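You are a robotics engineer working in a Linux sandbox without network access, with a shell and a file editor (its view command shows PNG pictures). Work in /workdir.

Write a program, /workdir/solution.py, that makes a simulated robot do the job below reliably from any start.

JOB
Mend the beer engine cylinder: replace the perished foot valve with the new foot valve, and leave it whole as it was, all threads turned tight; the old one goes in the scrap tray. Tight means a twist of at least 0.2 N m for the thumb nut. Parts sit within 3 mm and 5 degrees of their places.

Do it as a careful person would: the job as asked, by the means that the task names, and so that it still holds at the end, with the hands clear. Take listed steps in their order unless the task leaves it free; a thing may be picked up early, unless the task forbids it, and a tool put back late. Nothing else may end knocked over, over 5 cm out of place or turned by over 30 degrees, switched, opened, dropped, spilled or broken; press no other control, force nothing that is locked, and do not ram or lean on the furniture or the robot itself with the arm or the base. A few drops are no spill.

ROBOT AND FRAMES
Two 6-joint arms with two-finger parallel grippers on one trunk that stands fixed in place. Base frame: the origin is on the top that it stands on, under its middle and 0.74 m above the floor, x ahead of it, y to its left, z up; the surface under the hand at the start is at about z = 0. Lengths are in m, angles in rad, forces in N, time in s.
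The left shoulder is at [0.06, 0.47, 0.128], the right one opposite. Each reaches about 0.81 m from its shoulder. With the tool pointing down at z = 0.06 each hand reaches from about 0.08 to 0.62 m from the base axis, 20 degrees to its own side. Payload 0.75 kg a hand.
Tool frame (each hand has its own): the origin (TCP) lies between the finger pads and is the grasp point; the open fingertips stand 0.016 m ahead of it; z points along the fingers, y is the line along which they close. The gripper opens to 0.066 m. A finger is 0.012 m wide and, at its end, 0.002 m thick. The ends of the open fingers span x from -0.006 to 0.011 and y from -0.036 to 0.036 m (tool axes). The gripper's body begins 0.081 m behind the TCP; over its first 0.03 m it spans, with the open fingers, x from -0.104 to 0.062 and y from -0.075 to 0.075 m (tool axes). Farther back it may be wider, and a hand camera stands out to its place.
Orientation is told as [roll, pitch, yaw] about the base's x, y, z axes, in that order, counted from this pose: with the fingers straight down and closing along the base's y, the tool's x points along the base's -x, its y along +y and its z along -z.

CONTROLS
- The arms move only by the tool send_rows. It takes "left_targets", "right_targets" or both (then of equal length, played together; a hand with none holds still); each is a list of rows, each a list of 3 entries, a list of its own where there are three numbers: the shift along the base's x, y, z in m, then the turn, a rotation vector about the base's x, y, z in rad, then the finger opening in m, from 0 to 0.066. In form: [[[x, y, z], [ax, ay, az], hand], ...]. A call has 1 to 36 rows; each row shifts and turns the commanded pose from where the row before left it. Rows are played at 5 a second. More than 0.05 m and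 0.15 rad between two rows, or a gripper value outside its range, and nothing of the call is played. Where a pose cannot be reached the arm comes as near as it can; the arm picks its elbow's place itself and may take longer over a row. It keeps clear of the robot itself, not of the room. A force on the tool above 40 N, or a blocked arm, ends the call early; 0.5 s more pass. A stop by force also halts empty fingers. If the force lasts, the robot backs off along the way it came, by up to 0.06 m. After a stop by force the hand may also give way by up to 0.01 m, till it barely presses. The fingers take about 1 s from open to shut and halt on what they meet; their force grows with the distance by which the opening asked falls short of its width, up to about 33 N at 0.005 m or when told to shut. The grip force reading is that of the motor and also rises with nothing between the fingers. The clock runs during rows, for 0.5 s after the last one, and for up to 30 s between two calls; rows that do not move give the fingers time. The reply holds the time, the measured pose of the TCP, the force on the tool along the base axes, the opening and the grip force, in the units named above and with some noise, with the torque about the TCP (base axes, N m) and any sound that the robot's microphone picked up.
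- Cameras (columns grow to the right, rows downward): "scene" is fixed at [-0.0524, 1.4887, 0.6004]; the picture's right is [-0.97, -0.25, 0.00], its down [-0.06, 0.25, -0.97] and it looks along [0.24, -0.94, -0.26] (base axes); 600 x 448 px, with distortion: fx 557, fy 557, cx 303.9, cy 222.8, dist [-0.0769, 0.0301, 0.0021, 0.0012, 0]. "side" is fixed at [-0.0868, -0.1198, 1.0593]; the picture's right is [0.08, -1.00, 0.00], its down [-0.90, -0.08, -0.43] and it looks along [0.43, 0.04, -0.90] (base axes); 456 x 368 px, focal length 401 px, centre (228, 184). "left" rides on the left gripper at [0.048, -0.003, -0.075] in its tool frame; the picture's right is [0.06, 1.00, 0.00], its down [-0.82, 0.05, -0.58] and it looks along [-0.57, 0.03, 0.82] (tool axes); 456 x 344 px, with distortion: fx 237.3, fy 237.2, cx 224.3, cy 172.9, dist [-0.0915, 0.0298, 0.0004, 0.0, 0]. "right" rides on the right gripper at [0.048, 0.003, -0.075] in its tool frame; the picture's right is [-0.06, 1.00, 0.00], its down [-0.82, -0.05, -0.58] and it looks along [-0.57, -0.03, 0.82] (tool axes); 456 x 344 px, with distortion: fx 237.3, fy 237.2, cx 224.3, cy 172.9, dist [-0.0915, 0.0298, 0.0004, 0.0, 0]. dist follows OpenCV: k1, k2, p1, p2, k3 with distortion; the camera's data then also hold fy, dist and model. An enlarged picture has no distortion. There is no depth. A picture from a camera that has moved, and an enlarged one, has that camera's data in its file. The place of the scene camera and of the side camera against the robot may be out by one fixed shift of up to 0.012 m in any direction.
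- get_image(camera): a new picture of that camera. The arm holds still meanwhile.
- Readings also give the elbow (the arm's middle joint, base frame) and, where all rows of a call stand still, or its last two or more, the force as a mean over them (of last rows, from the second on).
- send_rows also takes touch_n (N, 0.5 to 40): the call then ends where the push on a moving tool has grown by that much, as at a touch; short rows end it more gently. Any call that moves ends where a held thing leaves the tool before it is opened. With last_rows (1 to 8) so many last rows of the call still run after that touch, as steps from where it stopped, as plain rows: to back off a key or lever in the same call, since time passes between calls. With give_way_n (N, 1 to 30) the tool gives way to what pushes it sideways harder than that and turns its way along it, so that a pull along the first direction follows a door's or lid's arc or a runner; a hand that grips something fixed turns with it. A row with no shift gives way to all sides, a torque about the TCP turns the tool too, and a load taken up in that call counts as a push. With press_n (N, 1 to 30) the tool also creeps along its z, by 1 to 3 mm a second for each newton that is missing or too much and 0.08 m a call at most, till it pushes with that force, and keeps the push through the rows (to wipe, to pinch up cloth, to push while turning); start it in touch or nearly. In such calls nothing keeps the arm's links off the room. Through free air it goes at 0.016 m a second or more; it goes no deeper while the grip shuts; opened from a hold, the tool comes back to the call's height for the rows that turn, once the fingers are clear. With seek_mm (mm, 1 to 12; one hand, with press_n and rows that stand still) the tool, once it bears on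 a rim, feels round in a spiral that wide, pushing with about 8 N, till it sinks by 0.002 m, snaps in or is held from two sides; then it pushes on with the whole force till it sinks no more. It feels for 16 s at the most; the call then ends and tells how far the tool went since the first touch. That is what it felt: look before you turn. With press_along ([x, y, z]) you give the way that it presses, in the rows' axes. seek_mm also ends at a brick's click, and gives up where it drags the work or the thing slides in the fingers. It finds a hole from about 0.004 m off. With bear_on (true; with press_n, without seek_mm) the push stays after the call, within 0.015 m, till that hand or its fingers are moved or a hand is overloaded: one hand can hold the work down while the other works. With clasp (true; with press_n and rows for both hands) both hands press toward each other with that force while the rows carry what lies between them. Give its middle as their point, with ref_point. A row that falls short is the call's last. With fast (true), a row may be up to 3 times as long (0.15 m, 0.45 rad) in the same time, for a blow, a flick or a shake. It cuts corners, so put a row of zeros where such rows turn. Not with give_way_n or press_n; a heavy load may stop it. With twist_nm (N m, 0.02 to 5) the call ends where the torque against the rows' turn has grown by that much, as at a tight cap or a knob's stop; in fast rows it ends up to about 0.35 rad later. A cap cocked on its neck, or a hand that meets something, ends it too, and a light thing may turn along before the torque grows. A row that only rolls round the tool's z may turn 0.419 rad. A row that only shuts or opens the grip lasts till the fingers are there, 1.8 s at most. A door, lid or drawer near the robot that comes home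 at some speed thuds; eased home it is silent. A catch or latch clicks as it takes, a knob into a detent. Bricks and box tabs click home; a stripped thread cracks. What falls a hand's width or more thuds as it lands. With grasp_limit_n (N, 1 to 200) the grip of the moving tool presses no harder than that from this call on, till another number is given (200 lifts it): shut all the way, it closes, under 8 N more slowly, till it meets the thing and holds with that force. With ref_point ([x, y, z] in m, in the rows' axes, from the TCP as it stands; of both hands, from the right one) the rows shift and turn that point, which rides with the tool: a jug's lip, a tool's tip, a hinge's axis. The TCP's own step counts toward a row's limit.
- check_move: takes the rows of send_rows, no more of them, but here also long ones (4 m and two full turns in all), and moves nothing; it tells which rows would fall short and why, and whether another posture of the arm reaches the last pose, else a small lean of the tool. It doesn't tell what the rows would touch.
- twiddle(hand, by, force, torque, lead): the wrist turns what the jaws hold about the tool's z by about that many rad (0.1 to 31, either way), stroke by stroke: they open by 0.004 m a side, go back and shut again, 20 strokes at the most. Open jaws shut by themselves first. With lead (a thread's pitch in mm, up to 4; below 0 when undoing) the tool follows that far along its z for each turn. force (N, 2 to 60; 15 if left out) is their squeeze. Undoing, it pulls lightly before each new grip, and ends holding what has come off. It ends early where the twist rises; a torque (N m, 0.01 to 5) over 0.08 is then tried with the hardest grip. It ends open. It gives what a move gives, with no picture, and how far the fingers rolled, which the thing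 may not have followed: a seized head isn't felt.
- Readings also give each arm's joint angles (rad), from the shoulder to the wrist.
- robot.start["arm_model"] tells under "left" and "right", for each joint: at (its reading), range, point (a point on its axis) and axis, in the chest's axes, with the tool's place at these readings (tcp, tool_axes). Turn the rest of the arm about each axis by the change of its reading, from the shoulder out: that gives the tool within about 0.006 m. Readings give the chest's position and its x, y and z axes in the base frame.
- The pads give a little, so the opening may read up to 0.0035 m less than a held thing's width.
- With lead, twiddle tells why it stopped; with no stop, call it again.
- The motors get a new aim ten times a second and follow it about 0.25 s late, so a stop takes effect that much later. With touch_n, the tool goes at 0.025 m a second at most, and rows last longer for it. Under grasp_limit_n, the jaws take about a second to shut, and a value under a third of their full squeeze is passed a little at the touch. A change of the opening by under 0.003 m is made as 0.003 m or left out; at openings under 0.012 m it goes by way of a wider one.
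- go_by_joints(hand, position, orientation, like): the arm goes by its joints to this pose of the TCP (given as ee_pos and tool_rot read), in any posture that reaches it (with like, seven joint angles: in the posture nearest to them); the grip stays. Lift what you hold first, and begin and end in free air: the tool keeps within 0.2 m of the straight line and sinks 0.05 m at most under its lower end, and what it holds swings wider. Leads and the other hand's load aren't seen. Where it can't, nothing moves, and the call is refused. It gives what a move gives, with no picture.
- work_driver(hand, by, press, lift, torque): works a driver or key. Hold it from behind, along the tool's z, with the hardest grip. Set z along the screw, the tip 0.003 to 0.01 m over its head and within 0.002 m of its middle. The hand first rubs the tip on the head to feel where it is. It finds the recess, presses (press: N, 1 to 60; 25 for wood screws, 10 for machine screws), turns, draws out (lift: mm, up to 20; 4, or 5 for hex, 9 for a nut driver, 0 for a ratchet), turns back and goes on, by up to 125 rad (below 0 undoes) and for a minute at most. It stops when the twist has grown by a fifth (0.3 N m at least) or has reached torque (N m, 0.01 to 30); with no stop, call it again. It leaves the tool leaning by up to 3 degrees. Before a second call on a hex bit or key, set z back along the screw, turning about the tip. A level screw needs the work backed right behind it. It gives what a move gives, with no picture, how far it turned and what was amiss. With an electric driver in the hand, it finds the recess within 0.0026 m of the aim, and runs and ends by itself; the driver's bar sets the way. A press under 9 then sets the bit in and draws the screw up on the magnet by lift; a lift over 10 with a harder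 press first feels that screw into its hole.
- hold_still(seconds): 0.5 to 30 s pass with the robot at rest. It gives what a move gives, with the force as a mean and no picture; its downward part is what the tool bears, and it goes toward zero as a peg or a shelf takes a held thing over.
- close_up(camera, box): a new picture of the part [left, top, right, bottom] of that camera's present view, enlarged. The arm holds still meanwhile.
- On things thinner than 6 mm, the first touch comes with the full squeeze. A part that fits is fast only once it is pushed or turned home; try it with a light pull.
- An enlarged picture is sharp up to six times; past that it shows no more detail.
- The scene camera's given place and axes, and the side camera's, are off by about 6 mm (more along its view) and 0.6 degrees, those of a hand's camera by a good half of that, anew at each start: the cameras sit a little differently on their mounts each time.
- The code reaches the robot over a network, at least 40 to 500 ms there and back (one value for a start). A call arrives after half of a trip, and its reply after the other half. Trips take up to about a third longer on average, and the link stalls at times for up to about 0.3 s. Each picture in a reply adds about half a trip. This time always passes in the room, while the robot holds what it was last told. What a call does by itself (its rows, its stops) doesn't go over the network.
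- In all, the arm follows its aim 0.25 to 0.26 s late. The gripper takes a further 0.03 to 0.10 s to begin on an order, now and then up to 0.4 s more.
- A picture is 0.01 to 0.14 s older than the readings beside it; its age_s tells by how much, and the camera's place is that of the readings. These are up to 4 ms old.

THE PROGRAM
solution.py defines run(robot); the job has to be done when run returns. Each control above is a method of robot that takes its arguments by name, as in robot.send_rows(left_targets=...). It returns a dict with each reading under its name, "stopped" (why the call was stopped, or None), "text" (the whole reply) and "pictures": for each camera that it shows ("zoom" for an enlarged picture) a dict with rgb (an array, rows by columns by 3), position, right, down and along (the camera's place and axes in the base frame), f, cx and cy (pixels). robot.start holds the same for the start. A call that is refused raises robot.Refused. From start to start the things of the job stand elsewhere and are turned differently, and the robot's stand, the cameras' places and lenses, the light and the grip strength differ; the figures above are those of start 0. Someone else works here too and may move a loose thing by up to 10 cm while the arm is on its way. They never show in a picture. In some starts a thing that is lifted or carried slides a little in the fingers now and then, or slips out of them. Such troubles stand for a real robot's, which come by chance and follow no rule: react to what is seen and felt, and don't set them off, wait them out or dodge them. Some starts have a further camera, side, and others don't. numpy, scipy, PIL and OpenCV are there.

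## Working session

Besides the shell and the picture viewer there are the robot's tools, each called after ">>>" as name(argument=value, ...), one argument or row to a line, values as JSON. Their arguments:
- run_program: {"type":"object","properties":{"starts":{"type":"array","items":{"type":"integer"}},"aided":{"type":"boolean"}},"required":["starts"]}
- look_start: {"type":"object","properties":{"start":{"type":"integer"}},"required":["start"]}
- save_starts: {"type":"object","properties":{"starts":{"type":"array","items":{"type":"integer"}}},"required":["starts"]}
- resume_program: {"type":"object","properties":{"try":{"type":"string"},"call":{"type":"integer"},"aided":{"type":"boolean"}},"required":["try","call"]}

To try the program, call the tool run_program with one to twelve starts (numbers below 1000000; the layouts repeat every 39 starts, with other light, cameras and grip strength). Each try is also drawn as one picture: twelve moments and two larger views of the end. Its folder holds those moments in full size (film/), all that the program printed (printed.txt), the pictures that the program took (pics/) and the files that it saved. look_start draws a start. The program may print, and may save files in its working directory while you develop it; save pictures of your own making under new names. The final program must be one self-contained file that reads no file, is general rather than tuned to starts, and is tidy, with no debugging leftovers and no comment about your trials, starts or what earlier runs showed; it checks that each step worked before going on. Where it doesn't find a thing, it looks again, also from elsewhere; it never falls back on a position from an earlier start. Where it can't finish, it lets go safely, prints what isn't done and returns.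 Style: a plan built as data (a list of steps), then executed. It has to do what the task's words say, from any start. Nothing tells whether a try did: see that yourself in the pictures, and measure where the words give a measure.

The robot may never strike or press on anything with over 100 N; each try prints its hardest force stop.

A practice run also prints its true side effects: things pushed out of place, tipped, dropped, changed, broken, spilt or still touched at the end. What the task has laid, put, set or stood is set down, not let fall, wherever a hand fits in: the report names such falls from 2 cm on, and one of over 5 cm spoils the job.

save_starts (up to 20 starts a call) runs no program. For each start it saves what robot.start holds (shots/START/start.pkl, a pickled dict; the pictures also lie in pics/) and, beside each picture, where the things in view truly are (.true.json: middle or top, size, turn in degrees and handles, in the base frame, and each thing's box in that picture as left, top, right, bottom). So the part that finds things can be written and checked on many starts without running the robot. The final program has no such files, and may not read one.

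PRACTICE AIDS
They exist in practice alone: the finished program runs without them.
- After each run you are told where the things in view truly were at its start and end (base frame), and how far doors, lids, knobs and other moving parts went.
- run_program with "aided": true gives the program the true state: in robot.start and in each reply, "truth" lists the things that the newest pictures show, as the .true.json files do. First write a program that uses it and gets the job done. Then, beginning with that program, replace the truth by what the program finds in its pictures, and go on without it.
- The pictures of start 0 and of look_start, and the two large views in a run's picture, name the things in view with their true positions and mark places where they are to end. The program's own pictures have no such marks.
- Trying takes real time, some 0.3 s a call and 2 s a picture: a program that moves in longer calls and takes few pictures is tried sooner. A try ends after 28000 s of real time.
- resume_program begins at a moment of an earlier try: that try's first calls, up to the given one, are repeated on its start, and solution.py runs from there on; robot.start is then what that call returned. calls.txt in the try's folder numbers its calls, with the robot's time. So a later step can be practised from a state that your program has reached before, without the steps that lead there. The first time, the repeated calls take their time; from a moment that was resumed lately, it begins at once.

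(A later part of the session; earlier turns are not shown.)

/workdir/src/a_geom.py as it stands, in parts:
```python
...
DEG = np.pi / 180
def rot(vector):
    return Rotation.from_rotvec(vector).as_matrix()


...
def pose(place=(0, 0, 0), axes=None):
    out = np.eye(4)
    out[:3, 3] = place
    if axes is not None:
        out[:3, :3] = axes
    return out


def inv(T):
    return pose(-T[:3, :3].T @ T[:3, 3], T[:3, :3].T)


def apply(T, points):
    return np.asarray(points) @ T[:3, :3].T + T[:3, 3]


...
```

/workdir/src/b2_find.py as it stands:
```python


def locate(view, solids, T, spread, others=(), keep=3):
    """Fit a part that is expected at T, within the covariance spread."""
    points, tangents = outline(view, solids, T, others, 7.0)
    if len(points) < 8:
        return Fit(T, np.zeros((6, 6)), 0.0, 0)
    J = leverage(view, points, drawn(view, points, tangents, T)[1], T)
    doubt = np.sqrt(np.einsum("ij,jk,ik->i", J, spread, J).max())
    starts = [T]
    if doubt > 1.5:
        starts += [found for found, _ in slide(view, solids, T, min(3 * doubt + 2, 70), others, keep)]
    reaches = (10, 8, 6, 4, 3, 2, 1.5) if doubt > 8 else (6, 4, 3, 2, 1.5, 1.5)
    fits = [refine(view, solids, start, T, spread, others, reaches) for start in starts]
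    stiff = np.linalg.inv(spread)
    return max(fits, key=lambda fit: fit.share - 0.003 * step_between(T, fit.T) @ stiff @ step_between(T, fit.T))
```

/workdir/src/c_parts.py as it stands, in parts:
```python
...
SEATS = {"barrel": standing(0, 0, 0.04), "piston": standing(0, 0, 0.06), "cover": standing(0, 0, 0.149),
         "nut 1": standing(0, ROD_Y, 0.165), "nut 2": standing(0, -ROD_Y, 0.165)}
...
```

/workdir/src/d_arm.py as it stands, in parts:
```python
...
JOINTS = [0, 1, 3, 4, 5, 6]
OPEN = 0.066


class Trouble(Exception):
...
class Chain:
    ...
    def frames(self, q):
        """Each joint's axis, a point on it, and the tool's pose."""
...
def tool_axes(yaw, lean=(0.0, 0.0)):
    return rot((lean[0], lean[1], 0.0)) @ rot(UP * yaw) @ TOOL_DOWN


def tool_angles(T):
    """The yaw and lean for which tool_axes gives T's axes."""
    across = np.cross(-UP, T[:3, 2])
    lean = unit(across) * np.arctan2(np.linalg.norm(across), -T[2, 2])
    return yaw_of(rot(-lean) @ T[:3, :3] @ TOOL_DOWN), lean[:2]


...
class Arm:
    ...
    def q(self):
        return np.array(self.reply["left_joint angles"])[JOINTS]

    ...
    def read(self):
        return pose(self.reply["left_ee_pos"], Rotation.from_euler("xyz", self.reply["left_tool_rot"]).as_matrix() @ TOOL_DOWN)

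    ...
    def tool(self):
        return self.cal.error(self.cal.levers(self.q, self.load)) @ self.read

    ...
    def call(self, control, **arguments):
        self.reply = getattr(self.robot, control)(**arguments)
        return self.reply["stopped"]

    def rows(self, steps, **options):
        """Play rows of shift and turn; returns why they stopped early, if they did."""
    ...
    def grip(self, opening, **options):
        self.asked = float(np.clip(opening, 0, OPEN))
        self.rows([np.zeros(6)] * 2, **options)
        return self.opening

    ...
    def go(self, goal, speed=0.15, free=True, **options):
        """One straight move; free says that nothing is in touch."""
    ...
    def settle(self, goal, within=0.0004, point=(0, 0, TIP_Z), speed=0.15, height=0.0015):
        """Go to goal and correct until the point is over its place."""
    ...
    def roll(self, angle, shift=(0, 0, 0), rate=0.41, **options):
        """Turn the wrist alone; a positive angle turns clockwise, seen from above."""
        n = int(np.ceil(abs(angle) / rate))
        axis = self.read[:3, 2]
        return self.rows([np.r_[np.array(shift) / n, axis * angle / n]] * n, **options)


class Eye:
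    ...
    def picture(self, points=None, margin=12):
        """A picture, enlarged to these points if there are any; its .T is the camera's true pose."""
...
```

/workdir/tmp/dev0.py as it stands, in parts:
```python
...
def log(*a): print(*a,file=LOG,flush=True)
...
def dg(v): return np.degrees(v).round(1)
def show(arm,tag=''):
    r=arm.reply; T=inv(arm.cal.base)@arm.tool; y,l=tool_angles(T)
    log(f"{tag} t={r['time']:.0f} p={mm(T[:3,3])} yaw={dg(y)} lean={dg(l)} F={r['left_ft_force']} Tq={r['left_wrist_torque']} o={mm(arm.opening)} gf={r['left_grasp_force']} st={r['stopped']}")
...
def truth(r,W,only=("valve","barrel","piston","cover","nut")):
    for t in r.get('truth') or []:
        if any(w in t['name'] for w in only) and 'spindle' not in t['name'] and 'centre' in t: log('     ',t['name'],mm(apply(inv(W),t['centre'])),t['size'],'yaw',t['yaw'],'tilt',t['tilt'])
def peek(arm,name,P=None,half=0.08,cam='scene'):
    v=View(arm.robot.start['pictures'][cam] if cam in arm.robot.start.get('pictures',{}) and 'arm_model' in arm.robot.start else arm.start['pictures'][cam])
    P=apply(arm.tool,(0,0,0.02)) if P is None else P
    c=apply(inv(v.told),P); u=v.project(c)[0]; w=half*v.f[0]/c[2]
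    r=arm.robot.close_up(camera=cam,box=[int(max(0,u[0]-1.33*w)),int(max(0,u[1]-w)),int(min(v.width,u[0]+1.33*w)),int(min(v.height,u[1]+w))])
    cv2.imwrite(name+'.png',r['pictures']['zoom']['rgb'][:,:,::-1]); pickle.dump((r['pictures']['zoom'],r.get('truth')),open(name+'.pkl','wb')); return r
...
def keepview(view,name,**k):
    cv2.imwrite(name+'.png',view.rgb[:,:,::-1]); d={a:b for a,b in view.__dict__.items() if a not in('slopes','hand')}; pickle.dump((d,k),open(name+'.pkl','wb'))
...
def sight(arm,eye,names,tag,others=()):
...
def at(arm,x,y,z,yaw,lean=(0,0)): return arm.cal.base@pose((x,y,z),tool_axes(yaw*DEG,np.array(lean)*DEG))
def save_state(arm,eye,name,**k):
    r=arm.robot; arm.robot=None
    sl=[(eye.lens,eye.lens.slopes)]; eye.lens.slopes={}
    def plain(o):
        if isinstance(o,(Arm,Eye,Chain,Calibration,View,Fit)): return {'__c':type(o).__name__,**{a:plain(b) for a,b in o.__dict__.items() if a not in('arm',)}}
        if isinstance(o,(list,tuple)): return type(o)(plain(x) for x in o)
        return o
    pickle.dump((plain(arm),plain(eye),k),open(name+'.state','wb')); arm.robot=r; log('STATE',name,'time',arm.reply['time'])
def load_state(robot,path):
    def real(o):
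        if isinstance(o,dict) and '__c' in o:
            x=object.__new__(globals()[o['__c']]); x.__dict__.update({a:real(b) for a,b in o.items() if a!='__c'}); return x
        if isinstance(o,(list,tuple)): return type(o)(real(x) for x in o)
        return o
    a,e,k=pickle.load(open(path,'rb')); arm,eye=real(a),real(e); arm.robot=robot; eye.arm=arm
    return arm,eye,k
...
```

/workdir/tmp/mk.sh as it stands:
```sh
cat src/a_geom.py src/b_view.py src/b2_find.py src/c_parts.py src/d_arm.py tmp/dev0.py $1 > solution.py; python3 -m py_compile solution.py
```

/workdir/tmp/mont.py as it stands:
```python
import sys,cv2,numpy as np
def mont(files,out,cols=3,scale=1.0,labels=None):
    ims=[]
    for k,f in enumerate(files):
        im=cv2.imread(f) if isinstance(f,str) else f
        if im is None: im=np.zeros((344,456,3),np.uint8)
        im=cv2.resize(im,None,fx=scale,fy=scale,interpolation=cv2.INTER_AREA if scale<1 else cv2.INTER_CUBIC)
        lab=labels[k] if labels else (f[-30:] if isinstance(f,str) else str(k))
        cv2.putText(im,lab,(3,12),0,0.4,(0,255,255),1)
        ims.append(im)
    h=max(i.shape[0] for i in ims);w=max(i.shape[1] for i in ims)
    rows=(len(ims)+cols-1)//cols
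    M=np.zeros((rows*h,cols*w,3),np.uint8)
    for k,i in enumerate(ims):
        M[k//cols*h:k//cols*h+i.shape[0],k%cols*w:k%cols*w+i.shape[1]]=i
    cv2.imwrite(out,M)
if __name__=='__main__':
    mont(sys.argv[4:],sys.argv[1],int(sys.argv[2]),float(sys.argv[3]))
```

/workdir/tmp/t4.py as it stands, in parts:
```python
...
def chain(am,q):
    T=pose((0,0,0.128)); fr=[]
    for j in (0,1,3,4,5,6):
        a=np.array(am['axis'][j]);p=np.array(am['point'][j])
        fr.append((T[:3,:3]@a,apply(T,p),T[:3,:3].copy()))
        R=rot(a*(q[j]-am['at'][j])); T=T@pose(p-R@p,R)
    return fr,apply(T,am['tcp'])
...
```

```bash
cd /workdir; tail -n +7 runs/011_start3/log.txt | cut -c1-150
```

```text
n0 sight share 0.76 321 tool surprise [-0.5 -0.2  0.3] [-0.  0.  0.]
over t=22 p=[ -0.   49.7 204. ] yaw=-89.8 lean=[0.2 0.5] F=[-1.9, 1.5, -1.6] Tq=[-0.02, -0.01, 0.03] o=34.1 gf=0.0 st=None
n1 sight share 0.75 303 tool surprise [0.  0.1 0.4] [-0.  0. -0.]
wound t=24 p=[ -2.7  48.8 204. ] yaw=155.1 lean=[1.1 2.4] F=[-1.4, 1.2, -0.5] Tq=[-0.03, 0.02, 0.01] o=34.1 gf=0.1 st=None
[ 0.817 -0.054  1.726 -0.056  1.529 -2.707] [ 0.0145 -0.009   0.9999]
0 at t=28 p=[  0.1  49.9 183.7] yaw=155.2 lean=[-0.  -0.6] F=[2.3, -1.1, 0.5] Tq=[-0.05, -0.01, 0.02] o=34.1 gf=0.0 st=None
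shut t=29 p=[ -0.   51.1 183.8] yaw=154.8 lean=[ 0.2 -0.6] F=[1.9, -1.2, 0.4] Tq=[0.06, -0.02, 0.1] o=22.9 gf=33.3 st=None
turned t=32 p=[  0.7  50.5 184.9] yaw=103.4 lean=[0.1 0.9] F=[2.9, -0.5, 0.7] Tq=[-0.08, 0.11, -0.04] o=22.7 gf=33.7 st=None
[ 0.813 -0.065  1.801 -0.066  1.433  2.67 ]
pulled t=34 p=[  0.6  50.4 185. ] yaw=103.6 lean=[0.2 0.9] F=[4.2, -4.7, -10.8] Tq=[-0.03, -0.28, -0.09] o=22.7 gf=33.2 st=None
      thumb nut [  0.3  50.2 173. ] [0.026, 0.026, 0.014] yaw -137.0 tilt 0
      thumb nut [ -0.3 -50.2 172. ] [0.026, 0.026, 0.014] yaw -84.0 tilt 0
eased t=34 p=[  0.7  50.5 185. ] yaw=103.7 lean=[0.2 0.9] F=[3.6, -0.8, -2.0] Tq=[0.03, 0.05, -0.06] o=22.7 gf=32.9 st=None
open t=36 p=[  0.2  50.7 186. ] yaw=103.7 lean=[0.  0.9] F=[2.3, -1.2, -0.6] Tq=[0.05, -0.01, -0.01] o=33.7 gf=0.0 st=None
1 at t=42 p=[ -0.1  50.2 185.8] yaw=156.4 lean=[-0.4 -0.2] F=[2.2, -2.2, 0.3] Tq=[0.02, 0.0, 0.03] o=33.7 gf=0.1 st=None
shut t=43 p=[  0.2  50.9 185.9] yaw=156.4 lean=[-0.4 -0.2] F=[3.3, -0.5, 1.4] Tq=[0.06, 0.02, 0.0] o=23.1 gf=33.2 st=None
turned t=46 p=[  0.6  50.3 186.6] yaw=105.0 lean=[-0.1  1.1] F=[3.8, -0.6, -1.0] Tq=[0.02, 0.1, -0.09] o=22.9 gf=32.7 st=None
[ 0.81  -0.066  1.798 -0.059  1.436  2.695]
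pulled t=47 p=[  0.5  50.2 186.6] yaw=105.2 lean=[-0.1  1.1] F=[5.5, -3.8, -13.0] Tq=[-0.03, -0.24, -0.09] o=22.9 gf=33.4 st=None
      thumb nut [  0.3  50.2 174. ] [0.026, 0.026, 0.014] yaw 176.0 tilt 0
      thumb nut [ -0.3 -50.2 172. ] [0.026, 0.026, 0.014] yaw -84.0 tilt 0
eased t=48 p=[  0.6  50.3 186.6] yaw=105.3 lean=[-0.1  1.1] F=[4.9, -2.3, -1.2] Tq=[0.16, -0.13, -0.08] o=22.9 gf=32.7 st=None
open t=49 p=[ -0.5  49.9 188.9] yaw=105.8 lean=[-0.5  0.9] F=[2.1, -2.3, -0.5] Tq=[-0.03, -0.01, -0.05] o=33.9 gf=0.1 st=None
2 at t=54 p=[ -0.3  50.  187.4] yaw=155.7 lean=[0.1 0. ] F=[2.3, -2.0, 0.6] Tq=[0.02, -0.01, 0.05] o=33.9 gf=0.0 st=None
shut t=55 p=[  0.7  50.7 186.7] yaw=155.6 lean=[-0.1  0.2] F=[2.0, -3.2, 0.0] Tq=[0.12, 0.01, -0.01] o=23.3 gf=32.9 st=None
turned t=58 p=[  0.7  50.  187.9] yaw=104.2 lean=[-0.6  1.5] F=[2.3, -2.7, 1.0] Tq=[0.0, 0.11, -0.06] o=22.9 gf=33.1 st=None
[ 0.805 -0.068  1.794 -0.051  1.44   2.674]
pulled t=59 p=[  0.6  49.9 188.1] yaw=104.6 lean=[-0.6  1.4] F=[3.5, -4.9, -12.8] Tq=[-0.14, -0.2, -0.05] o=22.9 gf=33.1 st=None
      thumb nut [  0.3  50.2 175. ] [0.026, 0.026, 0.014] yaw 131.0 tilt 0
      thumb nut [ -0.3 -50.2 172. ] [0.026, 0.026, 0.014] yaw -84.0 tilt 0
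eased t=60 p=[  0.7  50.  188.1] yaw=104.6 lean=[-0.6  1.4] F=[3.6, -4.0, -4.8] Tq=[0.06, -0.02, -0.06] o=22.9 gf=32.9 st=None
open t=61 p=[  0.7  50.8 189. ] yaw=104.7 lean=[-0.4  1.3] F=[0.5, -1.4, -0.5] Tq=[-0.02, -0.02, -0.03] o=33.9 gf=0.1 st=None
3 at t=68 p=[  0.1  50.1 186.1] yaw=157.7 lean=[-0.2  0.5] F=[0.8, -1.6, 0.4] Tq=[0.07, 0.0, 0.05] o=33.9 gf=0.1 st=None
shut t=69 p=[  0.7  50.7 185.7] yaw=157.7 lean=[-0.2  0.5] F=[0.9, -0.2, 0.5] Tq=[0.11, -0.01, 0.04] o=23.5 gf=33.2 st=None
turned t=72 p=[  0.8  49.3 186.1] yaw=106.0 lean=[-0.1  1.4] F=[1.8, -0.5, 4.2] Tq=[-0.1, 0.08, -0.03] o=22.9 gf=32.6 st=None
[ 0.808 -0.061  1.792 -0.056  1.44   2.71 ]
pulled t=74 p=[  0.8  49.2 186.2] yaw=106.3 lean=[0.2 1.7] F=[3.1, -2.9, -13.7] Tq=[-0.1, -0.2, -0.07] o=22.9 gf=32.8 st=None
      thumb nut [  0.3  50.2 175. ] [0.026, 0.026, 0.014] yaw 86.0 tilt 0
      thumb nut [ -0.3 -50.2 172. ] [0.026, 0.026, 0.014] yaw -84.0 tilt 0
eased t=74 p=[  0.8  49.3 186.2] yaw=106.5 lean=[0.2 1.7] F=[2.1, -1.4, -4.1] Tq=[0.06, -0.07, -0.09] o=22.9 gf=32.9 st=None
open t=76 p=[  0.7  49.5 186.2] yaw=106.6 lean=[0.2 1.7] F=[0.2, 0.1, -0.9] Tq=[-0.03, -0.04, -0.04] o=33.9 gf=0.1 st=None
4 at t=81 p=[ -0.5  49.9 187.4] yaw=157.7 lean=[-0.1 -0.2] F=[0.3, 0.3, 1.9] Tq=[0.0, 0.06, -0.08] o=33.9 gf=0.0 st=None
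shut t=82 p=[  0.4  50.8 187.5] yaw=157.8 lean=[ 0.1 -0.3] F=[0.8, -0.2, 1.5] Tq=[0.03, 0.09, -0.07] o=23.5 gf=32.8 st=None
turned t=86 p=[  0.5  49.6 188. ] yaw=106.3 lean=[0.2 0.3] F=[1.7, -1.0, 5.4] Tq=[-0.08, 0.14, -0.08] o=22.9 gf=33.0 st=None
[ 0.819 -0.068  1.794 -0.075  1.44   2.731]
pulled t=87 p=[  0.5  49.7 188.1] yaw=107.2 lean=[0.4 0.4] F=[4.3, -4.2, -12.4] Tq=[-0.2, -0.08, -0.1] o=22.9 gf=33.1 st=None
      thumb nut [  0.3  50.2 176. ] [0.026, 0.026, 0.014] yaw 42.0 tilt 0
      thumb nut [ -0.3 -50.2 172. ] [0.026, 0.026, 0.014] yaw -84.0 tilt 0
eased t=88 p=[  0.5  49.7 188.1] yaw=107.2 lean=[0.4 0.4] F=[2.0, -1.8, -1.6] Tq=[-0.04, 0.15, -0.09] o=22.9 gf=32.7 st=None
open t=89 p=[  0.6  49.9 188. ] yaw=107.2 lean=[0.4 0.4] F=[1.8, -0.8, 1.5] Tq=[0.0, 0.0, -0.03] o=33.9 gf=0.1 st=None
5 at t=98 p=[ -0.3  50.  193.2] yaw=156.6 lean=[-0.3 -0.2] F=[0.5, -1.6, -1.5] Tq=[0.0, 0.0, 0.05] o=33.9 gf=0.1 st=None
shut t=99 p=[  0.2  50.7 193.4] yaw=156.4 lean=[-0.1 -0.3] F=[0.8, 0.1, -0.4] Tq=[0.11, 0.02, 0.01] o=23.1 gf=32.8 st=None
turned t=102 p=[  1.   50.2 194.7] yaw=105.1 lean=[0.1 1.7] F=[1.1, 1.3, -0.1] Tq=[0.0, 0.17, -0.03] o=22.7 gf=33.0 st=None
[ 0.806 -0.063  1.766 -0.054  1.475  2.695]
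pulled t=103 p=[  0.9  50.1 194.8] yaw=105.5 lean=[0.1 1.7] F=[2.2, -2.5, -15.8] Tq=[-0.09, -0.17, -0.1] o=22.7 gf=33.2 st=None
      thumb nut [  0.3  50.2 177. ] [0.026, 0.026, 0.014] yaw -2.0 tilt 0
      thumb nut [ -0.3 -50.2 172. ] [0.026, 0.026, 0.014] yaw -84.0 tilt 0
eased t=104 p=[  1.   50.2 194.7] yaw=105.5 lean=[0.1 1.7] F=[1.9, -0.8, -5.1] Tq=[0.15, 0.0, -0.08] o=22.7 gf=33.2 st=None
open t=106 p=[  0.5  49.5 197.3] yaw=105.6 lean=[-0.6  1.4] F=[0.5, -1.2, 0.5] Tq=[0.07, -0.02, -0.01] o=33.7 gf=0.0 st=None
6 at t=113 p=[ -0.1  50.5 190.1] yaw=157.3 lean=[-0.  -0.5] F=[1.2, -1.1, -0.6] Tq=[-0.03, 0.02, -0.1] o=33.7 gf=0.1 st=None
shut t=114 p=[  0.4  50.5 190.1] yaw=157.3 lean=[ 0.  -0.6] F=[0.4, -2.6, 0.0] Tq=[0.04, 0.05, -0.04] o=23.3 gf=33.2 st=None
turned t=117 p=[  0.9  49.6 191.2] yaw=105.9 lean=[-0.3  1. ] F=[1.2, -3.2, 0.1] Tq=[0.05, 0.04, -0.03] o=22.9 gf=32.5 st=None
[ 0.81  -0.068  1.784 -0.061  1.449  2.71 ]
pulled t=118 p=[  0.7  50.2 195.1] yaw=106.5 lean=[-0.1  1.2] F=[1.9, -2.9, -3.7] Tq=[-0.11, -0.05, -0.05] o=22.9 gf=33.2 st=None
      thumb nut [  0.3  50.2 182. ] [0.026, 0.026, 0.014] yaw -48.0 tilt 1
      thumb nut [ -0.3 -50.2 172. ] [0.026, 0.026, 0.014] yaw -84.0 tilt 0
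eased t=119 p=[  1.2  50.1 193.4] yaw=106.4 lean=[-0.2  0.9] F=[1.4, -2.2, 1.4] Tq=[0.06, 0.03, 0.0] o=22.9 gf=33.4 st=None
open t=120 p=[  1.8  50.  193.7] yaw=106.4 lean=[-0.2  0.6] F=[2.4, -1.5, 1.1] Tq=[-0.03, 0.05, -0.04] o=33.9 gf=0.1 st=None
7 at t=127 p=[ -0.1  49.5 191.3] yaw=157.3 lean=[-0.1 -0.8] F=[2.7, -2.0, 0.7] Tq=[0.02, 0.04, -0.01] o=33.9 gf=0.1 st=None
shut t=128 p=[  0.8  50.6 191. ] yaw=157.3 lean=[ 0.1 -1. ] F=[1.8, 0.1, 0.2] Tq=[-0.09, 0.0, -0.06] o=22.7 gf=33.1 st=None
turned t=132 p=[  0.7  48.9 191.9] yaw=105.8 lean=[-0.1  0.1] F=[3.3, -2.2, 0.4] Tq=[0.03, 0.07, -0.05] o=22.7 gf=33.1 st=None
[ 0.82  -0.073  1.787 -0.075  1.443  2.723]
pulled t=133 p=[  0.5  49.6 195.1] yaw=106.2 lean=[0.2 0.2] F=[3.5, -2.2, -3.0] Tq=[-0.09, -0.07, -0.03] o=22.7 gf=33.1 st=None
      thumb nut [ -0.7  50.4 182. ] [0.026, 0.026, 0.014] yaw -89.0 tilt 1
      thumb nut [ -0.3 -50.2 172. ] [0.026, 0.026, 0.014] yaw -84.0 tilt 0
eased t=134 p=[  0.9  49.3 194.5] yaw=106.4 lean=[-0.1 -0.1] F=[2.8, -2.4, 0.5] Tq=[0.03, 0.02, -0.04] o=22.7 gf=32.9 st=None
open t=135 p=[  0.3  48.7 194.5] yaw=106.5 lean=[-0.2  0.1] F=[1.2, -2.6, -0.4] Tq=[0.03, -0.07, -0.04] o=33.7 gf=0.0 st=None
8 at t=142 p=[  0.1  49.4 193. ] yaw=156.3 lean=[-0.4 -0.3] F=[1.3, -1.7, 0.1] Tq=[0.06, 0.04, 0.03] o=33.7 gf=0.1 st=None
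shut t=143 p=[  0.7  50.6 192.9] yaw=156.3 lean=[-0.2 -0.3] F=[0.6, -0.8, 0.8] Tq=[-0.01, -0.04, 0.02] o=22.9 gf=33.6 st=None
turned t=147 p=[  1.   50.1 193.5] yaw=104.8 lean=[-0.4  1. ] F=[1.7, -0.6, -0.1] Tq=[0.02, 0.04, -0.05] o=22.9 gf=32.7 st=None
[ 0.808 -0.07   1.778 -0.058  1.456  2.69 ]
pulled t=148 p=[  0.3  50.7 196.9] yaw=105.0 lean=[-0.2  1.2] F=[2.0, -1.2, -3.8] Tq=[-0.03, -0.08, -0.01] o=22.9 gf=32.7 st=None
      thumb nut [ -0.7  50.4 182. ] [0.026, 0.026, 0.014] yaw -140.0 tilt 1
      thumb nut [ -0.3 -50.2 172. ] [0.026, 0.026, 0.014] yaw -84.0 tilt 0
eased t=149 p=[  1.   49.8 196. ] yaw=105.0 lean=[-0.6  0.9] F=[1.5, -2.1, 0.5] Tq=[0.06, 0.0, -0.04] o=22.9 gf=33.4 st=None
open t=150 p=[  1.5  50.  196. ] yaw=105.4 lean=[-0.6  0.7] F=[2.2, -1.7, 0.7] Tq=[-0.03, 0.04, 0.0] o=33.9 gf=0.1 st=None
9 at t=158 p=[  0.1  49.4 192.1] yaw=157.3 lean=[ 0.1 -0.4] F=[-0.3, 0.1, 0.0] Tq=[0.04, 0.0, -0.05] o=33.9 gf=0.1 st=None
shut t=159 p=[  1.3  50.6 192. ] yaw=157.5 lean=[ 0.1 -0.2] F=[0.1, 2.4, -1.3] Tq=[-0.04, 0.03, -0.05] o=23.1 gf=33.4 st=None
turned t=163 p=[  1.8  48.5 192.3] yaw=106.1 lean=[0.5 1.5] F=[-0.2, 0.0, 1.2] Tq=[0.06, 0.08, -0.02] o=22.9 gf=33.4 st=None
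[ 0.813 -0.054  1.765 -0.063  1.47   2.717]
pulled t=164 p=[  1.2  49.2 195.6] yaw=106.3 lean=[0.7 1.5] F=[0.6, 0.0, -2.7] Tq=[0.0, -0.05, -0.04] o=22.9 gf=32.7 st=None
      thumb nut [ -0.7  50.4 182. ] [0.026, 0.026, 0.014] yaw -174.0 tilt 2
      thumb nut [ -0.3 -50.2 172. ] [0.026, 0.026, 0.014] yaw -84.0 tilt 0
eased t=164 p=[  1.8  48.3 195.4] yaw=106.3 lean=[0.4 1.2] F=[0.3, -0.2, 2.2] Tq=[0.05, 0.08, -0.03] o=22.9 gf=32.7 st=None
open t=166 p=[  2.5  47.2 195. ] yaw=106.5 lean=[0.  1.1] F=[2.6, -2.3, 0.2] Tq=[0.06, 0.02, -0.05] o=33.9 gf=0.0 st=None
10 at t=171 p=[ -0.1  50.1 194.1] yaw=156.9 lean=[ 0.  -0.2] F=[1.8, -2.5, 0.1] Tq=[0.02, 0.08, -0.02] o=33.9 gf=0.1 st=None
shut t=173 p=[  0.1  50.5 194. ] yaw=156.9 lean=[ 0.1 -0.2] F=[1.6, -0.5, 1.5] Tq=[-0.04, -0.02, -0.02] o=22.7 gf=33.2 st=None
turned t=176 p=[  0.6  50.1 195.2] yaw=105.7 lean=[-0.1  1.2] F=[2.6, -1.6, -0.8] Tq=[0.01, 0.01, -0.05] o=22.7 gf=33.1 st=None
[ 0.81  -0.068  1.772 -0.059  1.468  2.707]
pulled t=177 p=[  0.4  50.8 199. ] yaw=106.1 lean=[0.3 1.3] F=[1.2, -0.9, -3.2] Tq=[-0.04, -0.09, -0.04] o=22.7 gf=33.1 st=None
      thumb nut [ -0.7  50.4 183. ] [0.026, 0.026, 0.014] yaw 133.0 tilt 2
      thumb nut [ -0.3 -50.2 172. ] [0.026, 0.026, 0.014] yaw -84.0 tilt 0
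eased t=178 p=[  1.   49.8 197.6] yaw=106.2 lean=[-0.1  1.1] F=[1.6, -1.4, 0.8] Tq=[0.05, 0.03, -0.03] o=22.7 gf=33.1 st=None
open t=180 p=[  1.5  50.  196.8] yaw=106.5 lean=[-0.  1.] F=[2.9, -1.1, 0.8] Tq=[-0.05, 0.04, -0.09] o=33.7 gf=0.0 st=None
11 at t=185 p=[  0.3  50.3 194.3] yaw=156.1 lean=[ 0.1 -0. ] F=[2.7, -2.8, 0.6] Tq=[-0.01, 0.03, -0.02] o=33.7 gf=0.0 st=None
shut t=186 p=[ -0.1  51.2 194.3] yaw=156.4 lean=[0.3 0. ] F=[2.1, -1.9, 0.3] Tq=[-0.09, 0.05, 0.0] o=23.1 gf=32.5 st=None
turned t=188 p=[  4.   65.4 195.7] yaw=-70.6 lean=[4.7 0.1] F=[0.4, -0.4, 1.1] Tq=[0.0, 0.01, -0.01] o=0.0 gf=26.0 st=stopped in row 7 (left hand): th
[ 0.812 -0.068  1.77  -0.126  1.522 -0.361]
pulled t=189 p=[  3.1  66.3 200.4] yaw=-70.5 lean=[5.1 0.4] F=[-0.2, 0.7, -1.7] Tq=[0.0, -0.02, 0.03] o=0.0 gf=26.0 st=None
      thumb nut [  0.3  50.2 178. ] [0.026, 0.026, 0.014] yaw 118.0 tilt 0
      thumb nut [ -0.3 -50.2 172. ] [0.026, 0.026, 0.014] yaw -84.0 tilt 0
OFF
STATE B time 189.3
```

```bash
cd /workdir && python3 tmp/mont.py tmp/m.png 3 1 runs/011_start3/p0.png runs/011_start3/p6.png runs/011_start3/p11.png; grep -n "send_rows" runs/011_start3/calls.txt | sed -n '88,96p'; ls runs/011_start3/
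```

```text
102:102 127.0 s send_rows
103:103 128.2 s send_rows
104:104 131.6 s send_rows
105:105 132.6 s send_rows
107:107 133.5 s send_rows
108:108 134.7 s send_rows
109:109 138.1 s send_rows
110:110 138.9 s send_rows
111:111 139.8 s send_rows
B.state
calls.txt
fc_o.png
film
film.png
log.txt
n0.pkl
n0.png
n0_o.png
n1.pkl
n1.png
n1_o.png
p0.pkl
p0.png
p1.pkl
p1.png
p10.pkl
p10.png
p11.pkl
p11.png
p2.pkl
p2.png
p3.pkl
p3.png
p4.pkl
p4.png
p5.pkl
p5.png
p6.pkl
p6.png
p7.pkl
p7.png
p8.pkl
p8.png
p9.pkl
p9.png
pics
printed.txt
s0.pkl
s0.png
s0_o.png
s1.pkl
s1.png
s1_o.png
s2.pkl
s2.png
s2_o.png
s3.pkl
s3.png
s3_o.png
solution.py
```

View /workdir/tmp/m.png

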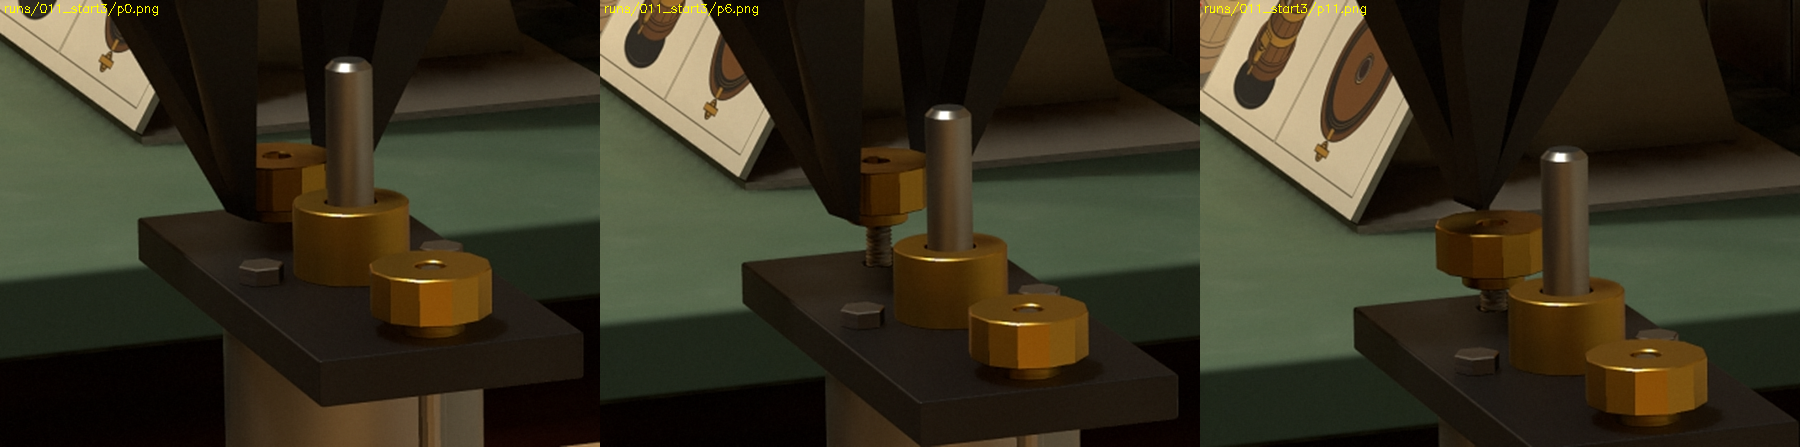

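```bash
cd /workdir && python3 - <<'EOF'
s=open('src/d_arm.py').read()
s=s.replace("""        axis = self.read[:3, 2]
        return self.rows([np.r_[np.array(shift)""","""        axes = self.chain.frames(self.q)[0]
        axis = rot(self.lag[:5] @ axes[:5] - SAG * axes[4]) @ self.read[:3, 2]
        return self.rows([np.r_[np.array(shift)""").replace("OPEN = 0.066\n","OPEN = 0.066\nSAG = 0.016\n")
open('src/d_arm.py','w').write(s)
EOF
cat >> tmp/dev0.py <<'EOF'
def yawnow(arm): return dg(tool_angles(inv(arm.cal.base)@arm.tool)[0])
def crude_take(arm,G,opening,up,tag):
    top=G.copy(); top[2,3]=max(0.25,arm.tool[2,3]); here=arm.tool; here[2,3]=top[2,3]; arm.asked=opening
    arm.go(here); arm.go(top); arm.settle(pose((0,0,0.03))@G,0.001); arm.settle(G,0.0007,speed=0.05); show(arm,tag+' at')
    arm.grip(0); show(arm,'shut'); 
    for i in range(3): arm.rows([np.r_[0,0,0.003,0,0,0]]*2+[np.zeros(6)]*2); show(arm,'  pull'); log('    mean',arm.force)
    arm.go(pose((0,0,up))@G,0.06); show(arm,'lifted'); arm.call('hold_still',seconds=0.6); log('    mean',arm.force)
def crude_put(arm,xy,z,yaw,opening,tag):
    G=pose((*xy,z),tool_axes(yaw*DEG)); top=G.copy(); top[2,3]=arm.tool[2,3]
    arm.go(top); arm.go(pose((0,0,0.012))@G); arm.go(pose((0,0,0.006))@G,0.05); arm.go(pose((0,0,-0.004))@G,0.02); show(arm,tag+' down')
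    arm.grip(opening); show(arm,'let go'); top[2,3]=max(0.22,z+0.06); arm.go(top); return G
EOF
cat > tmp/e8.py <<'EOF'
def run(robot):
    arm,eye,_=load_state(robot,'/workdir/runs/011_start3/B.state'); log(arm.reply['text'])
    arm.go(pose((0,0,0.04))@arm.tool); arm.grip(0.034)
    crude_take(arm,at(arm,0,0.05,0.19,-90),0.034,0.06,'nut1'); keepview(eye.picture(),'h_nut',mount=eye.mount)
    crude_put(arm,(0.40,0.27),0.19-0.171,-45,0.04,'nut1')
    arm.go(at(arm,0,-0.05,0.25,-90)); arm.grip(0.034); sight(arm,eye,[n for n in SEATS if n!='nut 1'],'n2')
    arm.settle(at(arm,0,-0.05,0.205,-90)); show(arm,'over'); arm.roll(arm.q[5]+2.8); show(arm,'wound')
    for i in range(7):
        arm.settle(at(arm,0,-0.05,0.185+0.00089*i,yawnow(arm)),0.001,speed=0.05,height=0.002); show(arm,f'{i} at')
        arm.grip(0.0); arm.roll(-5.6,(0,0,0.001)); show(arm,'turned')
        if i<6: arm.grip(0.034); arm.roll(arm.q[5]+2.8); show(arm,'back')
    arm.go(pose((0,0,0.05))@arm.tool,0.05); show(arm,'lifted')
    crude_put(arm,(0.44,0.22),0.19-0.171,-45,0.04,'nut2'); truth(peek(arm,'p0',half=0.15),arm.W)
    save_state(arm,eye,'C')
    crude_take(arm,at(arm,0,0,0.172,-90),OPEN,0.085,'cover'); keepview(eye.picture(),'h_cover',mount=eye.mount); truth(peek(arm,'p1',half=0.06),arm.W,('cover','piston'))
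    crude_put(arm,(0.19,0.03),0.172-0.149,-90,OPEN,'cover')
    save_state(arm,eye,'D')
    crude_take(arm,at(arm,0,0,0.208,-90),0.03,0.135,'piston'); keepview(eye.picture(),'h_piston',mount=eye.mount); truth(peek(arm,'p2',apply(arm.tool,(0,0,0.13)),half=0.04),arm.W,('barrel','piston'))
    crude_put(arm,(0.13,0.2),0.208-0.06,-90,0.04,'piston')
    save_state(arm,eye,'E')
    crude_take(arm,at(arm,0,0,0.152,-90),OPEN,0.155,'barrel'); keepview(eye.picture(),'h_barrel',mount=eye.mount); truth(peek(arm,'p3',apply(arm.cal.base,(0,0,0.05)),half=0.04),arm.W)
    crude_put(arm,(0.3,0.42),0.152-0.04,-45,OPEN,'barrel')
    save_state(arm,eye,'F')
EOF
sh tmp/mk.sh tmp/e8.py
```

```text
(no output)
```

>>> resume_program(
  try="runs/011_start3",
  call=150,
  aided=true,
)

```text
start 3: the program ran to its end; ended at 403 s after 158 calls; force stops 5, the hardest at 52 N; side effects: none; picture: runs/012_start3/film.png
truly, at the start (base frame, m): foot valve middle [0.226, 0.297, 0.017], turned 22.0 degrees; steel barrel middle [0.295, 0.186, 0.097], turned -84.0 degrees; piston middle [0.295, 0.186, 0.136], turned -84.0 degrees; top cover middle [0.295, 0.186, 0.165], turned -84.0 degrees; thumb nut middle [0.29, 0.236, 0.172], turned -84.0 degrees; thumb nut middle [0.3, 0.136, 0.172], turned -84.0 degrees; scrap tray top [0.375, 0.03, 0.004], turned -129.0 degrees; tasting glass middle [0.342, -0.619, 0.035], turned 96.0 degrees; tasting glass middle [0.43, -0.609, 0.035], turned 96.0 degrees; tasting glass middle [0.517, -0.6, 0.035], turned 96.0 degrees; coil spring middle [0.355, -0.21, 0.037], turned 96.0 degrees; valve spindle middle [0.413, -0.204, 0.043], turned 96.0 degrees; red miniature middle [0.525, -0.684, 0.053], turned -84.0 degrees;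 leaflet middle [0.591, 0.177, 0.133], turned -87.0 degrees; sealing ring middle [0.349, -0.152, 0.033], turned 96.0 degrees
truly, at the end (base frame, m): foot valve middle [0.226, 0.297, 0.017], turned 22.0 degrees; valve cage middle [0.295, 0.185, 0.047], turned -83.0 degrees; steel barrel middle [0.296, 0.183, 0.103], turned -82.0 degrees; piston middle [0.295, 0.184, 0.136], turned -81.0 degrees; top cover middle [0.295, 0.185, 0.17], turned -84.0 degrees; thumb nut middle [0.29, 0.236, 0.178], turned 117.0 degrees; thumb nut middle [0.443, 0.231, 0.007], turned -155.0 degrees; scrap tray top [0.375, 0.03, 0.004], turned -129.0 degrees; tasting glass middle [0.342, -0.619, 0.035], turned 96.0 degrees; tasting glass middle [0.43, -0.609, 0.035], turned 96.0 degrees; tasting glass middle [0.517, -0.6, 0.035], turned 96.0 degrees; coil spring middle [0.355, -0.21, 0.037], turned 96.0 degrees; leaflet middle [0.591, 0.177, 0.133], turned -87.0 degrees; valve spindle middle [0.413, -0.204, 0.043], turned 96.0 degrees; red miniature middle [0.525, -0.684, 0.053], turned -84.0 degrees; sealing ring middle [0.349, -0.152, 0.033], turned 96.0 degrees
```

```bash
cd /workdir; sed -n '1,200p' runs/012_start3/log.txt | grep -v "^left_\|^right_\|^chest" | cut -c1-140 | head -75
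```

```text
time: 189.3
left joints allow a turn about the tool's z of: [2.618, -3.316]
nut1 at t=199 p=[  0.4  50.  190.1] yaw=-90.2 lean=[ 0.4 -0.3] F=[1.5, -0.7, 0.8] Tq=[0.03, 0.02, 0.06] o=34.1 gf=0.1 st=None
shut t=200 p=[ -0.1  49.9 190.1] yaw=-90.3 lean=[ 0.4 -0.1] F=[1.2, 0.7, 1.8] Tq=[-0.03, 0.0, 0.09] o=22.7 gf=33.5 st=None
  pull t=202 p=[ -0.1  49.8 190.1] yaw=-90.5 lean=[ 0.5 -0.2] F=[0.7, -1.3, -7.8] Tq=[-0.17, -0.23, 0.06] o=22.7 gf=32.8 st=None
    mean [ 0.91 -1.27 -6.8 ]
  pull t=203 p=[ -0.1  49.8 190.1] yaw=-90.5 lean=[1.1 0.3] F=[2.6, -1.1, -16.1] Tq=[-0.2, -0.23, -0.04] o=22.7 gf=32.4 st=None
    mean [  2.56  -1.53 -16.08]
  pull t=205 p=[ -0.2  49.5 190.6] yaw=-90.5 lean=[1.6 0.7] F=[5.2, -2.7, -24.2] Tq=[-0.15, -0.29, -0.03] o=22.7 gf=33.1 st=None
    mean [  4.51  -3.12 -24.34]
lifted t=206 p=[ -0.3  49.4 238.7] yaw=-90.7 lean=[ 0.1 -0.1] F=[0.6, -0.2, -2.0] Tq=[-0.03, -0.04, 0.09] o=0.0 gf=25.7 st=stopped in row 4 
    mean [ 0.    0.13 -0.48]
nut1 down t=213 p=[115.1  83.7  16.9] yaw=-49.8 lean=[ 0.1 -0.1] F=[-3.9, 2.4, 7.3] Tq=[0.06, 0.09, 0.06] o=0.0 gf=25.8 st=None
let go t=214 p=[124.9  92.5  17.3] yaw=-48.9 lean=[-0.  -0.9] F=[2.5, 3.9, 4.5] Tq=[0.01, 0.04, 0.01] o=39.4 gf=0.0 st=None
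n2 sight share 0.77 136 tool surprise [-0.2 -0.5 -0.6] [-0.  -0.   0.1]
over t=225 p=[ -0.1 -50.  207.4] yaw=-89.7 lean=[-0.6 -0.4] F=[-1.0, 2.0, 0.7] Tq=[-0.03, 0.01, -0.08] o=34.1 gf=0.0 st=None
wound t=226 p=[ -0.5 -47.7 205.8] yaw=141.8 lean=[0.3 0.1] F=[-1.8, 2.4, -2.1] Tq=[-0.01, -0.06, 0.04] o=34.1 gf=0.0 st=None
0 at t=228 p=[ -0.6 -50.  184.2] yaw=141.4 lean=[-0.  0.] F=[-0.1, 0.5, 0.7] Tq=[-0.04, 0.0, -0.02] o=34.1 gf=0.1 st=None
turned t=233 p=[  0.2 -49.4 184.9] yaw=101.6 lean=[ 0.4 -0.4] F=[2.8, 1.0, 1.1] Tq=[0.0, 0.07, -0.07] o=24.2 gf=33.2 st=None
back t=238 p=[ -2.2 -50.4 181.9] yaw=141.7 lean=[0.6 0.1] F=[1.4, -1.2, 2.3] Tq=[0.0, 0.02, 0.07] o=34.1 gf=0.0 st=None
1 at t=240 p=[  0.7 -50.1 185.3] yaw=141.6 lean=[ 0.2 -0.3] F=[0.2, 0.0, -1.7] Tq=[-0.04, 0.04, -0.03] o=34.1 gf=0.1 st=None
turned t=245 p=[  0.8 -50.5 186.9] yaw=102.1 lean=[0.4 1.1] F=[-0.9, -1.3, 0.0] Tq=[0.03, 0.22, -0.04] o=24.4 gf=32.7 st=None
back t=249 p=[  6.  -50.6 190.3] yaw=142.7 lean=[ 0.3 -0.4] F=[3.0, -4.2, 0.1] Tq=[0.07, -0.01, 0.05] o=34.3 gf=0.1 st=None
2 at t=255 p=[ -0.5 -49.9 187. ] yaw=142.3 lean=[-0.2  0. ] F=[-0.7, 1.5, -1.4] Tq=[0.04, 0.1, -0.03] o=34.3 gf=0.0 st=None
turned t=260 p=[  0.7 -50.4 187.8] yaw=103.4 lean=[0.1 0.7] F=[-0.9, -1.1, 4.6] Tq=[0.05, 0.26, -0.05] o=24.4 gf=33.1 st=None
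back t=265 p=[  4.8 -50.8 184.7] yaw=142.1 lean=[ 0.5 -0. ] F=[2.6, -4.2, 0.4] Tq=[0.02, -0.01, 0.03] o=34.3 gf=0.0 st=None
3 at t=269 p=[  0.5 -49.6 186.6] yaw=142.1 lean=[ 0.1 -0.3] F=[-1.4, 3.0, -2.0] Tq=[0.02, 0.03, 0.05] o=34.3 gf=0.0 st=None
turned t=274 p=[  0.8 -51.8 187.2] yaw=101.7 lean=[-0.  0.] F=[0.4, -0.3, 4.8] Tq=[0.03, 0.24, -0.04] o=23.5 gf=32.8 st=None
back t=278 p=[  1.2 -51.1 187.4] yaw=142.0 lean=[ 0.1 -0.2] F=[-1.5, 0.3, -0.6] Tq=[0.05, 0.01, 0.05] o=33.4 gf=0.1 st=None
4 at t=279 p=[  0.2 -50.5 187.6] yaw=141.5 lean=[0.2 0. ] F=[0.2, 0.2, -0.4] Tq=[-0.02, -0.07, 0.04] o=33.4 gf=0.1 st=None
turned t=283 p=[  0.5 -50.4 188.6] yaw=101.2 lean=[1.  1.1] F=[0.7, -0.5, 2.6] Tq=[-0.02, 0.22, -0.06] o=22.7 gf=32.7 st=None
back t=288 p=[  0.9 -51.9 184.9] yaw=142.3 lean=[1.4 0.7] F=[2.5, -2.9, 1.4] Tq=[0.05, 0.0, 0.01] o=33.7 gf=0.1 st=None
5 at t=291 p=[  0.6 -50.3 188.7] yaw=142.4 lean=[ 0.2 -0.2] F=[-2.2, 2.0, -0.8] Tq=[-0.01, 0.07, 0.04] o=33.7 gf=0.1 st=None
turned t=296 p=[  0.6 -50.9 189. ] yaw=102.0 lean=[0.8 0.9] F=[-1.5, 2.0, 2.8] Tq=[0.06, 0.11, -0.07] o=22.7 gf=32.7 st=None
back t=301 p=[  5.4 -52.  187.2] yaw=142.0 lean=[0.7 0.3] F=[0.4, -1.7, 0.1] Tq=[-0.06, -0.04, 0.06] o=33.7 gf=0.2 st=None
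6 at t=304 p=[  0.5 -50.3 190.8] yaw=141.9 lean=[-0.1  0.1] F=[1.1, -1.6, -0.1] Tq=[-0.02, -0.05, 0.03] o=33.7 gf=0.0 st=None
turned t=309 p=[  1.  -50.7 194.4] yaw=101.9 lean=[-0.2  1.1] F=[1.9, -1.9, -0.9] Tq=[0.04, 0.0, -0.04] o=22.7 gf=33.6 st=None
lifted t=311 p=[  0.9 -50.3 244. ] yaw=102.9 lean=[-0.4  0.8] F=[-0.3, 0.5, -1.5] Tq=[0.0, 0.02, -0.02] o=22.7 gf=33.3 st=None
nut2 down t=321 p=[151.7  29.8  21.7] yaw=-50.1 lean=[ 0.1 -0.1] F=[-7.9, 3.9, 12.5] Tq=[0.14, 0.09, 0.07] o=22.7 gf=32.9 st=None
let go t=322 p=[156.2  32.6  17.8] yaw=-49.9 lean=[-0.1 -0.5] F=[-1.6, 2.6, 5.9] Tq=[0.0, 0.14, -0.03] o=39.4 gf=0.0 st=None
      foot valve [-57.  117.6  17. ] [0.028, 0.028, 0.034] yaw 22.0 tilt 0
      steel barrel [ 0. -0. 98.] [0.056, 0.056, 0.115] yaw -84.0 tilt 0
      piston [  0.  -0. 136.] [0.049, 0.049, 0.152] yaw -84.0 tilt 0
      top cover [  0.1   1.  165. ] [0.126, 0.058, 0.032] yaw -85.0 tilt 0
      thumb nut [  0.3  50.2 178. ] [0.026, 0.026, 0.014] yaw 119.0 tilt 0
      thumb nut [151.9  29.3   7. ] [0.026, 0.026, 0.014] yaw -155.0 tilt 0
STATE C time 324.0
cover at t=331 p=[  0.2   0.2 173.5] yaw=-90.1 lean=[-0.3 -0. ] F=[0.2, 0.2, 2.1] Tq=[0.03, 0.02, -0.05] o=65.8 gf=0.1 st=None
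shut t=332 p=[  0.2  -0.1 173.2] yaw=-90.0 lean=[-0.4 -0.2] F=[0.2, 0.5, 2.4] Tq=[0.08, 0.01, -0.01] o=57.6 gf=33.2 st=None
  pull t=334 p=[ -0.9  -0.2 173.3] yaw=-90.0 lean=[-0.3  0. ] F=[0.2, -0.8, -3.5] Tq=[-0.11, -0.08, -0.08] o=57.6 gf=32.6 st=None
    mean [ 0.29 -0.62 -3.32]
  pull t=335 p=[ -0.8  -0.2 178.3] yaw=-90.0 lean=[-0.1  0.3] F=[1.6, 0.2, -4.6] Tq=[-0.08, -0.1, 0.08] o=57.6 gf=32.7 st=None
    mean [ 0.34 -0.72 -4.64]
  pull t=336 p=[ -0.8  -0.1 180.2] yaw=-89.9 lean=[0.2 0.5] F=[1.8, -1.6, -13.5] Tq=[-0.37, -0.16, 0.15] o=57.6 gf=32.8 st=None
    mean [  1.56  -0.66 -11.87]
lifted t=338 p=[  1.3  -1.2 234.2] yaw=-90.1 lean=[-0.4 -0.3] F=[-0.8, 0.3, -1.1] Tq=[-0.02, -0.02, -0.06] o=21.1 gf=0.0 st=stopped in row 5
    mean [-0.51  0.94 -0.67]
      piston [  0.1   1.  136. ] [0.049, 0.049, 0.152] yaw -82.0 tilt 0
      top cover [  0.  -0. 165.] [0.126, 0.058, 0.032] yaw -84.0 tilt 0
cover down t=345 p=[-116.  -140.2   21.3] yaw=-95.3 lean=[-0.1 -0.2] F=[-0.7, 3.1, 0.0] Tq=[0.03, 0.0, 0.06] o=0.0 gf=26.2 st=None
let go t=347 p=[-115.1 -142.4   21.3] yaw=-95.4 lean=[-0.7 -0.3] F=[-1.1, -0.7, -0.1] Tq=[0.04, -0.02, 0.05] o=66.0 gf=0.1 st=None
STATE D time 349.2
piston at t=355 p=[  0.    0.3 208.2] yaw=-90.2 lean=[-0.2 -0.4] F=[0.5, -0.6, 0.7] Tq=[0.1, -0.03, -0.07] o=29.9 gf=0.1 st=None
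shut t=356 p=[ -0.2  -0.  207.2] yaw=-90.2 lean=[-0.3 -0.4] F=[1.2, 0.6, 0.9] Tq=[0.04, 0.0, -0.04] o=9.0 gf=32.4 st=None
  pull t=358 p=[ -1.1   1.3 209.1] yaw=-90.2 lean=[0.1 0. ] F=[-0.4, 0.2, -2.2] Tq=[-0.09, -0.11, -0.04] o=9.0 gf=33.2 st=None
    mean [-0.41  0.92 -2.95]
  pull t=359 p=[ -1.5   1.1 213.8] yaw=-90.2 lean=[0.2 0. ] F=[0.5, 0.3, -3.0] Tq=[-0.12, -0.14, 0.02] o=9.0 gf=33.1 st=None
    mean [-0.18  0.37 -3.29]
  pull t=361 p=[ -1.6   1.2 219.6] yaw=-90.3 lean=[0.3 0.1] F=[-0.7, 0.6, -4.1] Tq=[-0.12, -0.11, 0.02] o=9.0 gf=33.1 st=None
    mean [ 0.37  0.11 -3.68]
lifted t=364 p=[  0.8   1.1 349.4] yaw=-89.9 lean=[-0.7 -0.9] F=[-0.5, 2.0, -1.7] Tq=[-0.05, -0.01, -0.03] o=0.0 gf=26.1 st=stopped in row 1
    mean [-0.91  1.44 -1.62]
      steel barrel [ 0. -0. 98.] [0.056, 0.056, 0.115] yaw -83.0 tilt 0
      piston [  0.1   1.  136. ] [0.049, 0.049, 0.152] yaw -82.0 tilt 0
piston down t=371 p=[-158.9   38.   143.6] yaw=-94.9 lean=[-0.  0.] F=[-0.1, -0.4, 2.6] Tq=[0.06, 0.05, 0.06] o=0.0 gf=25.7 st=None
```

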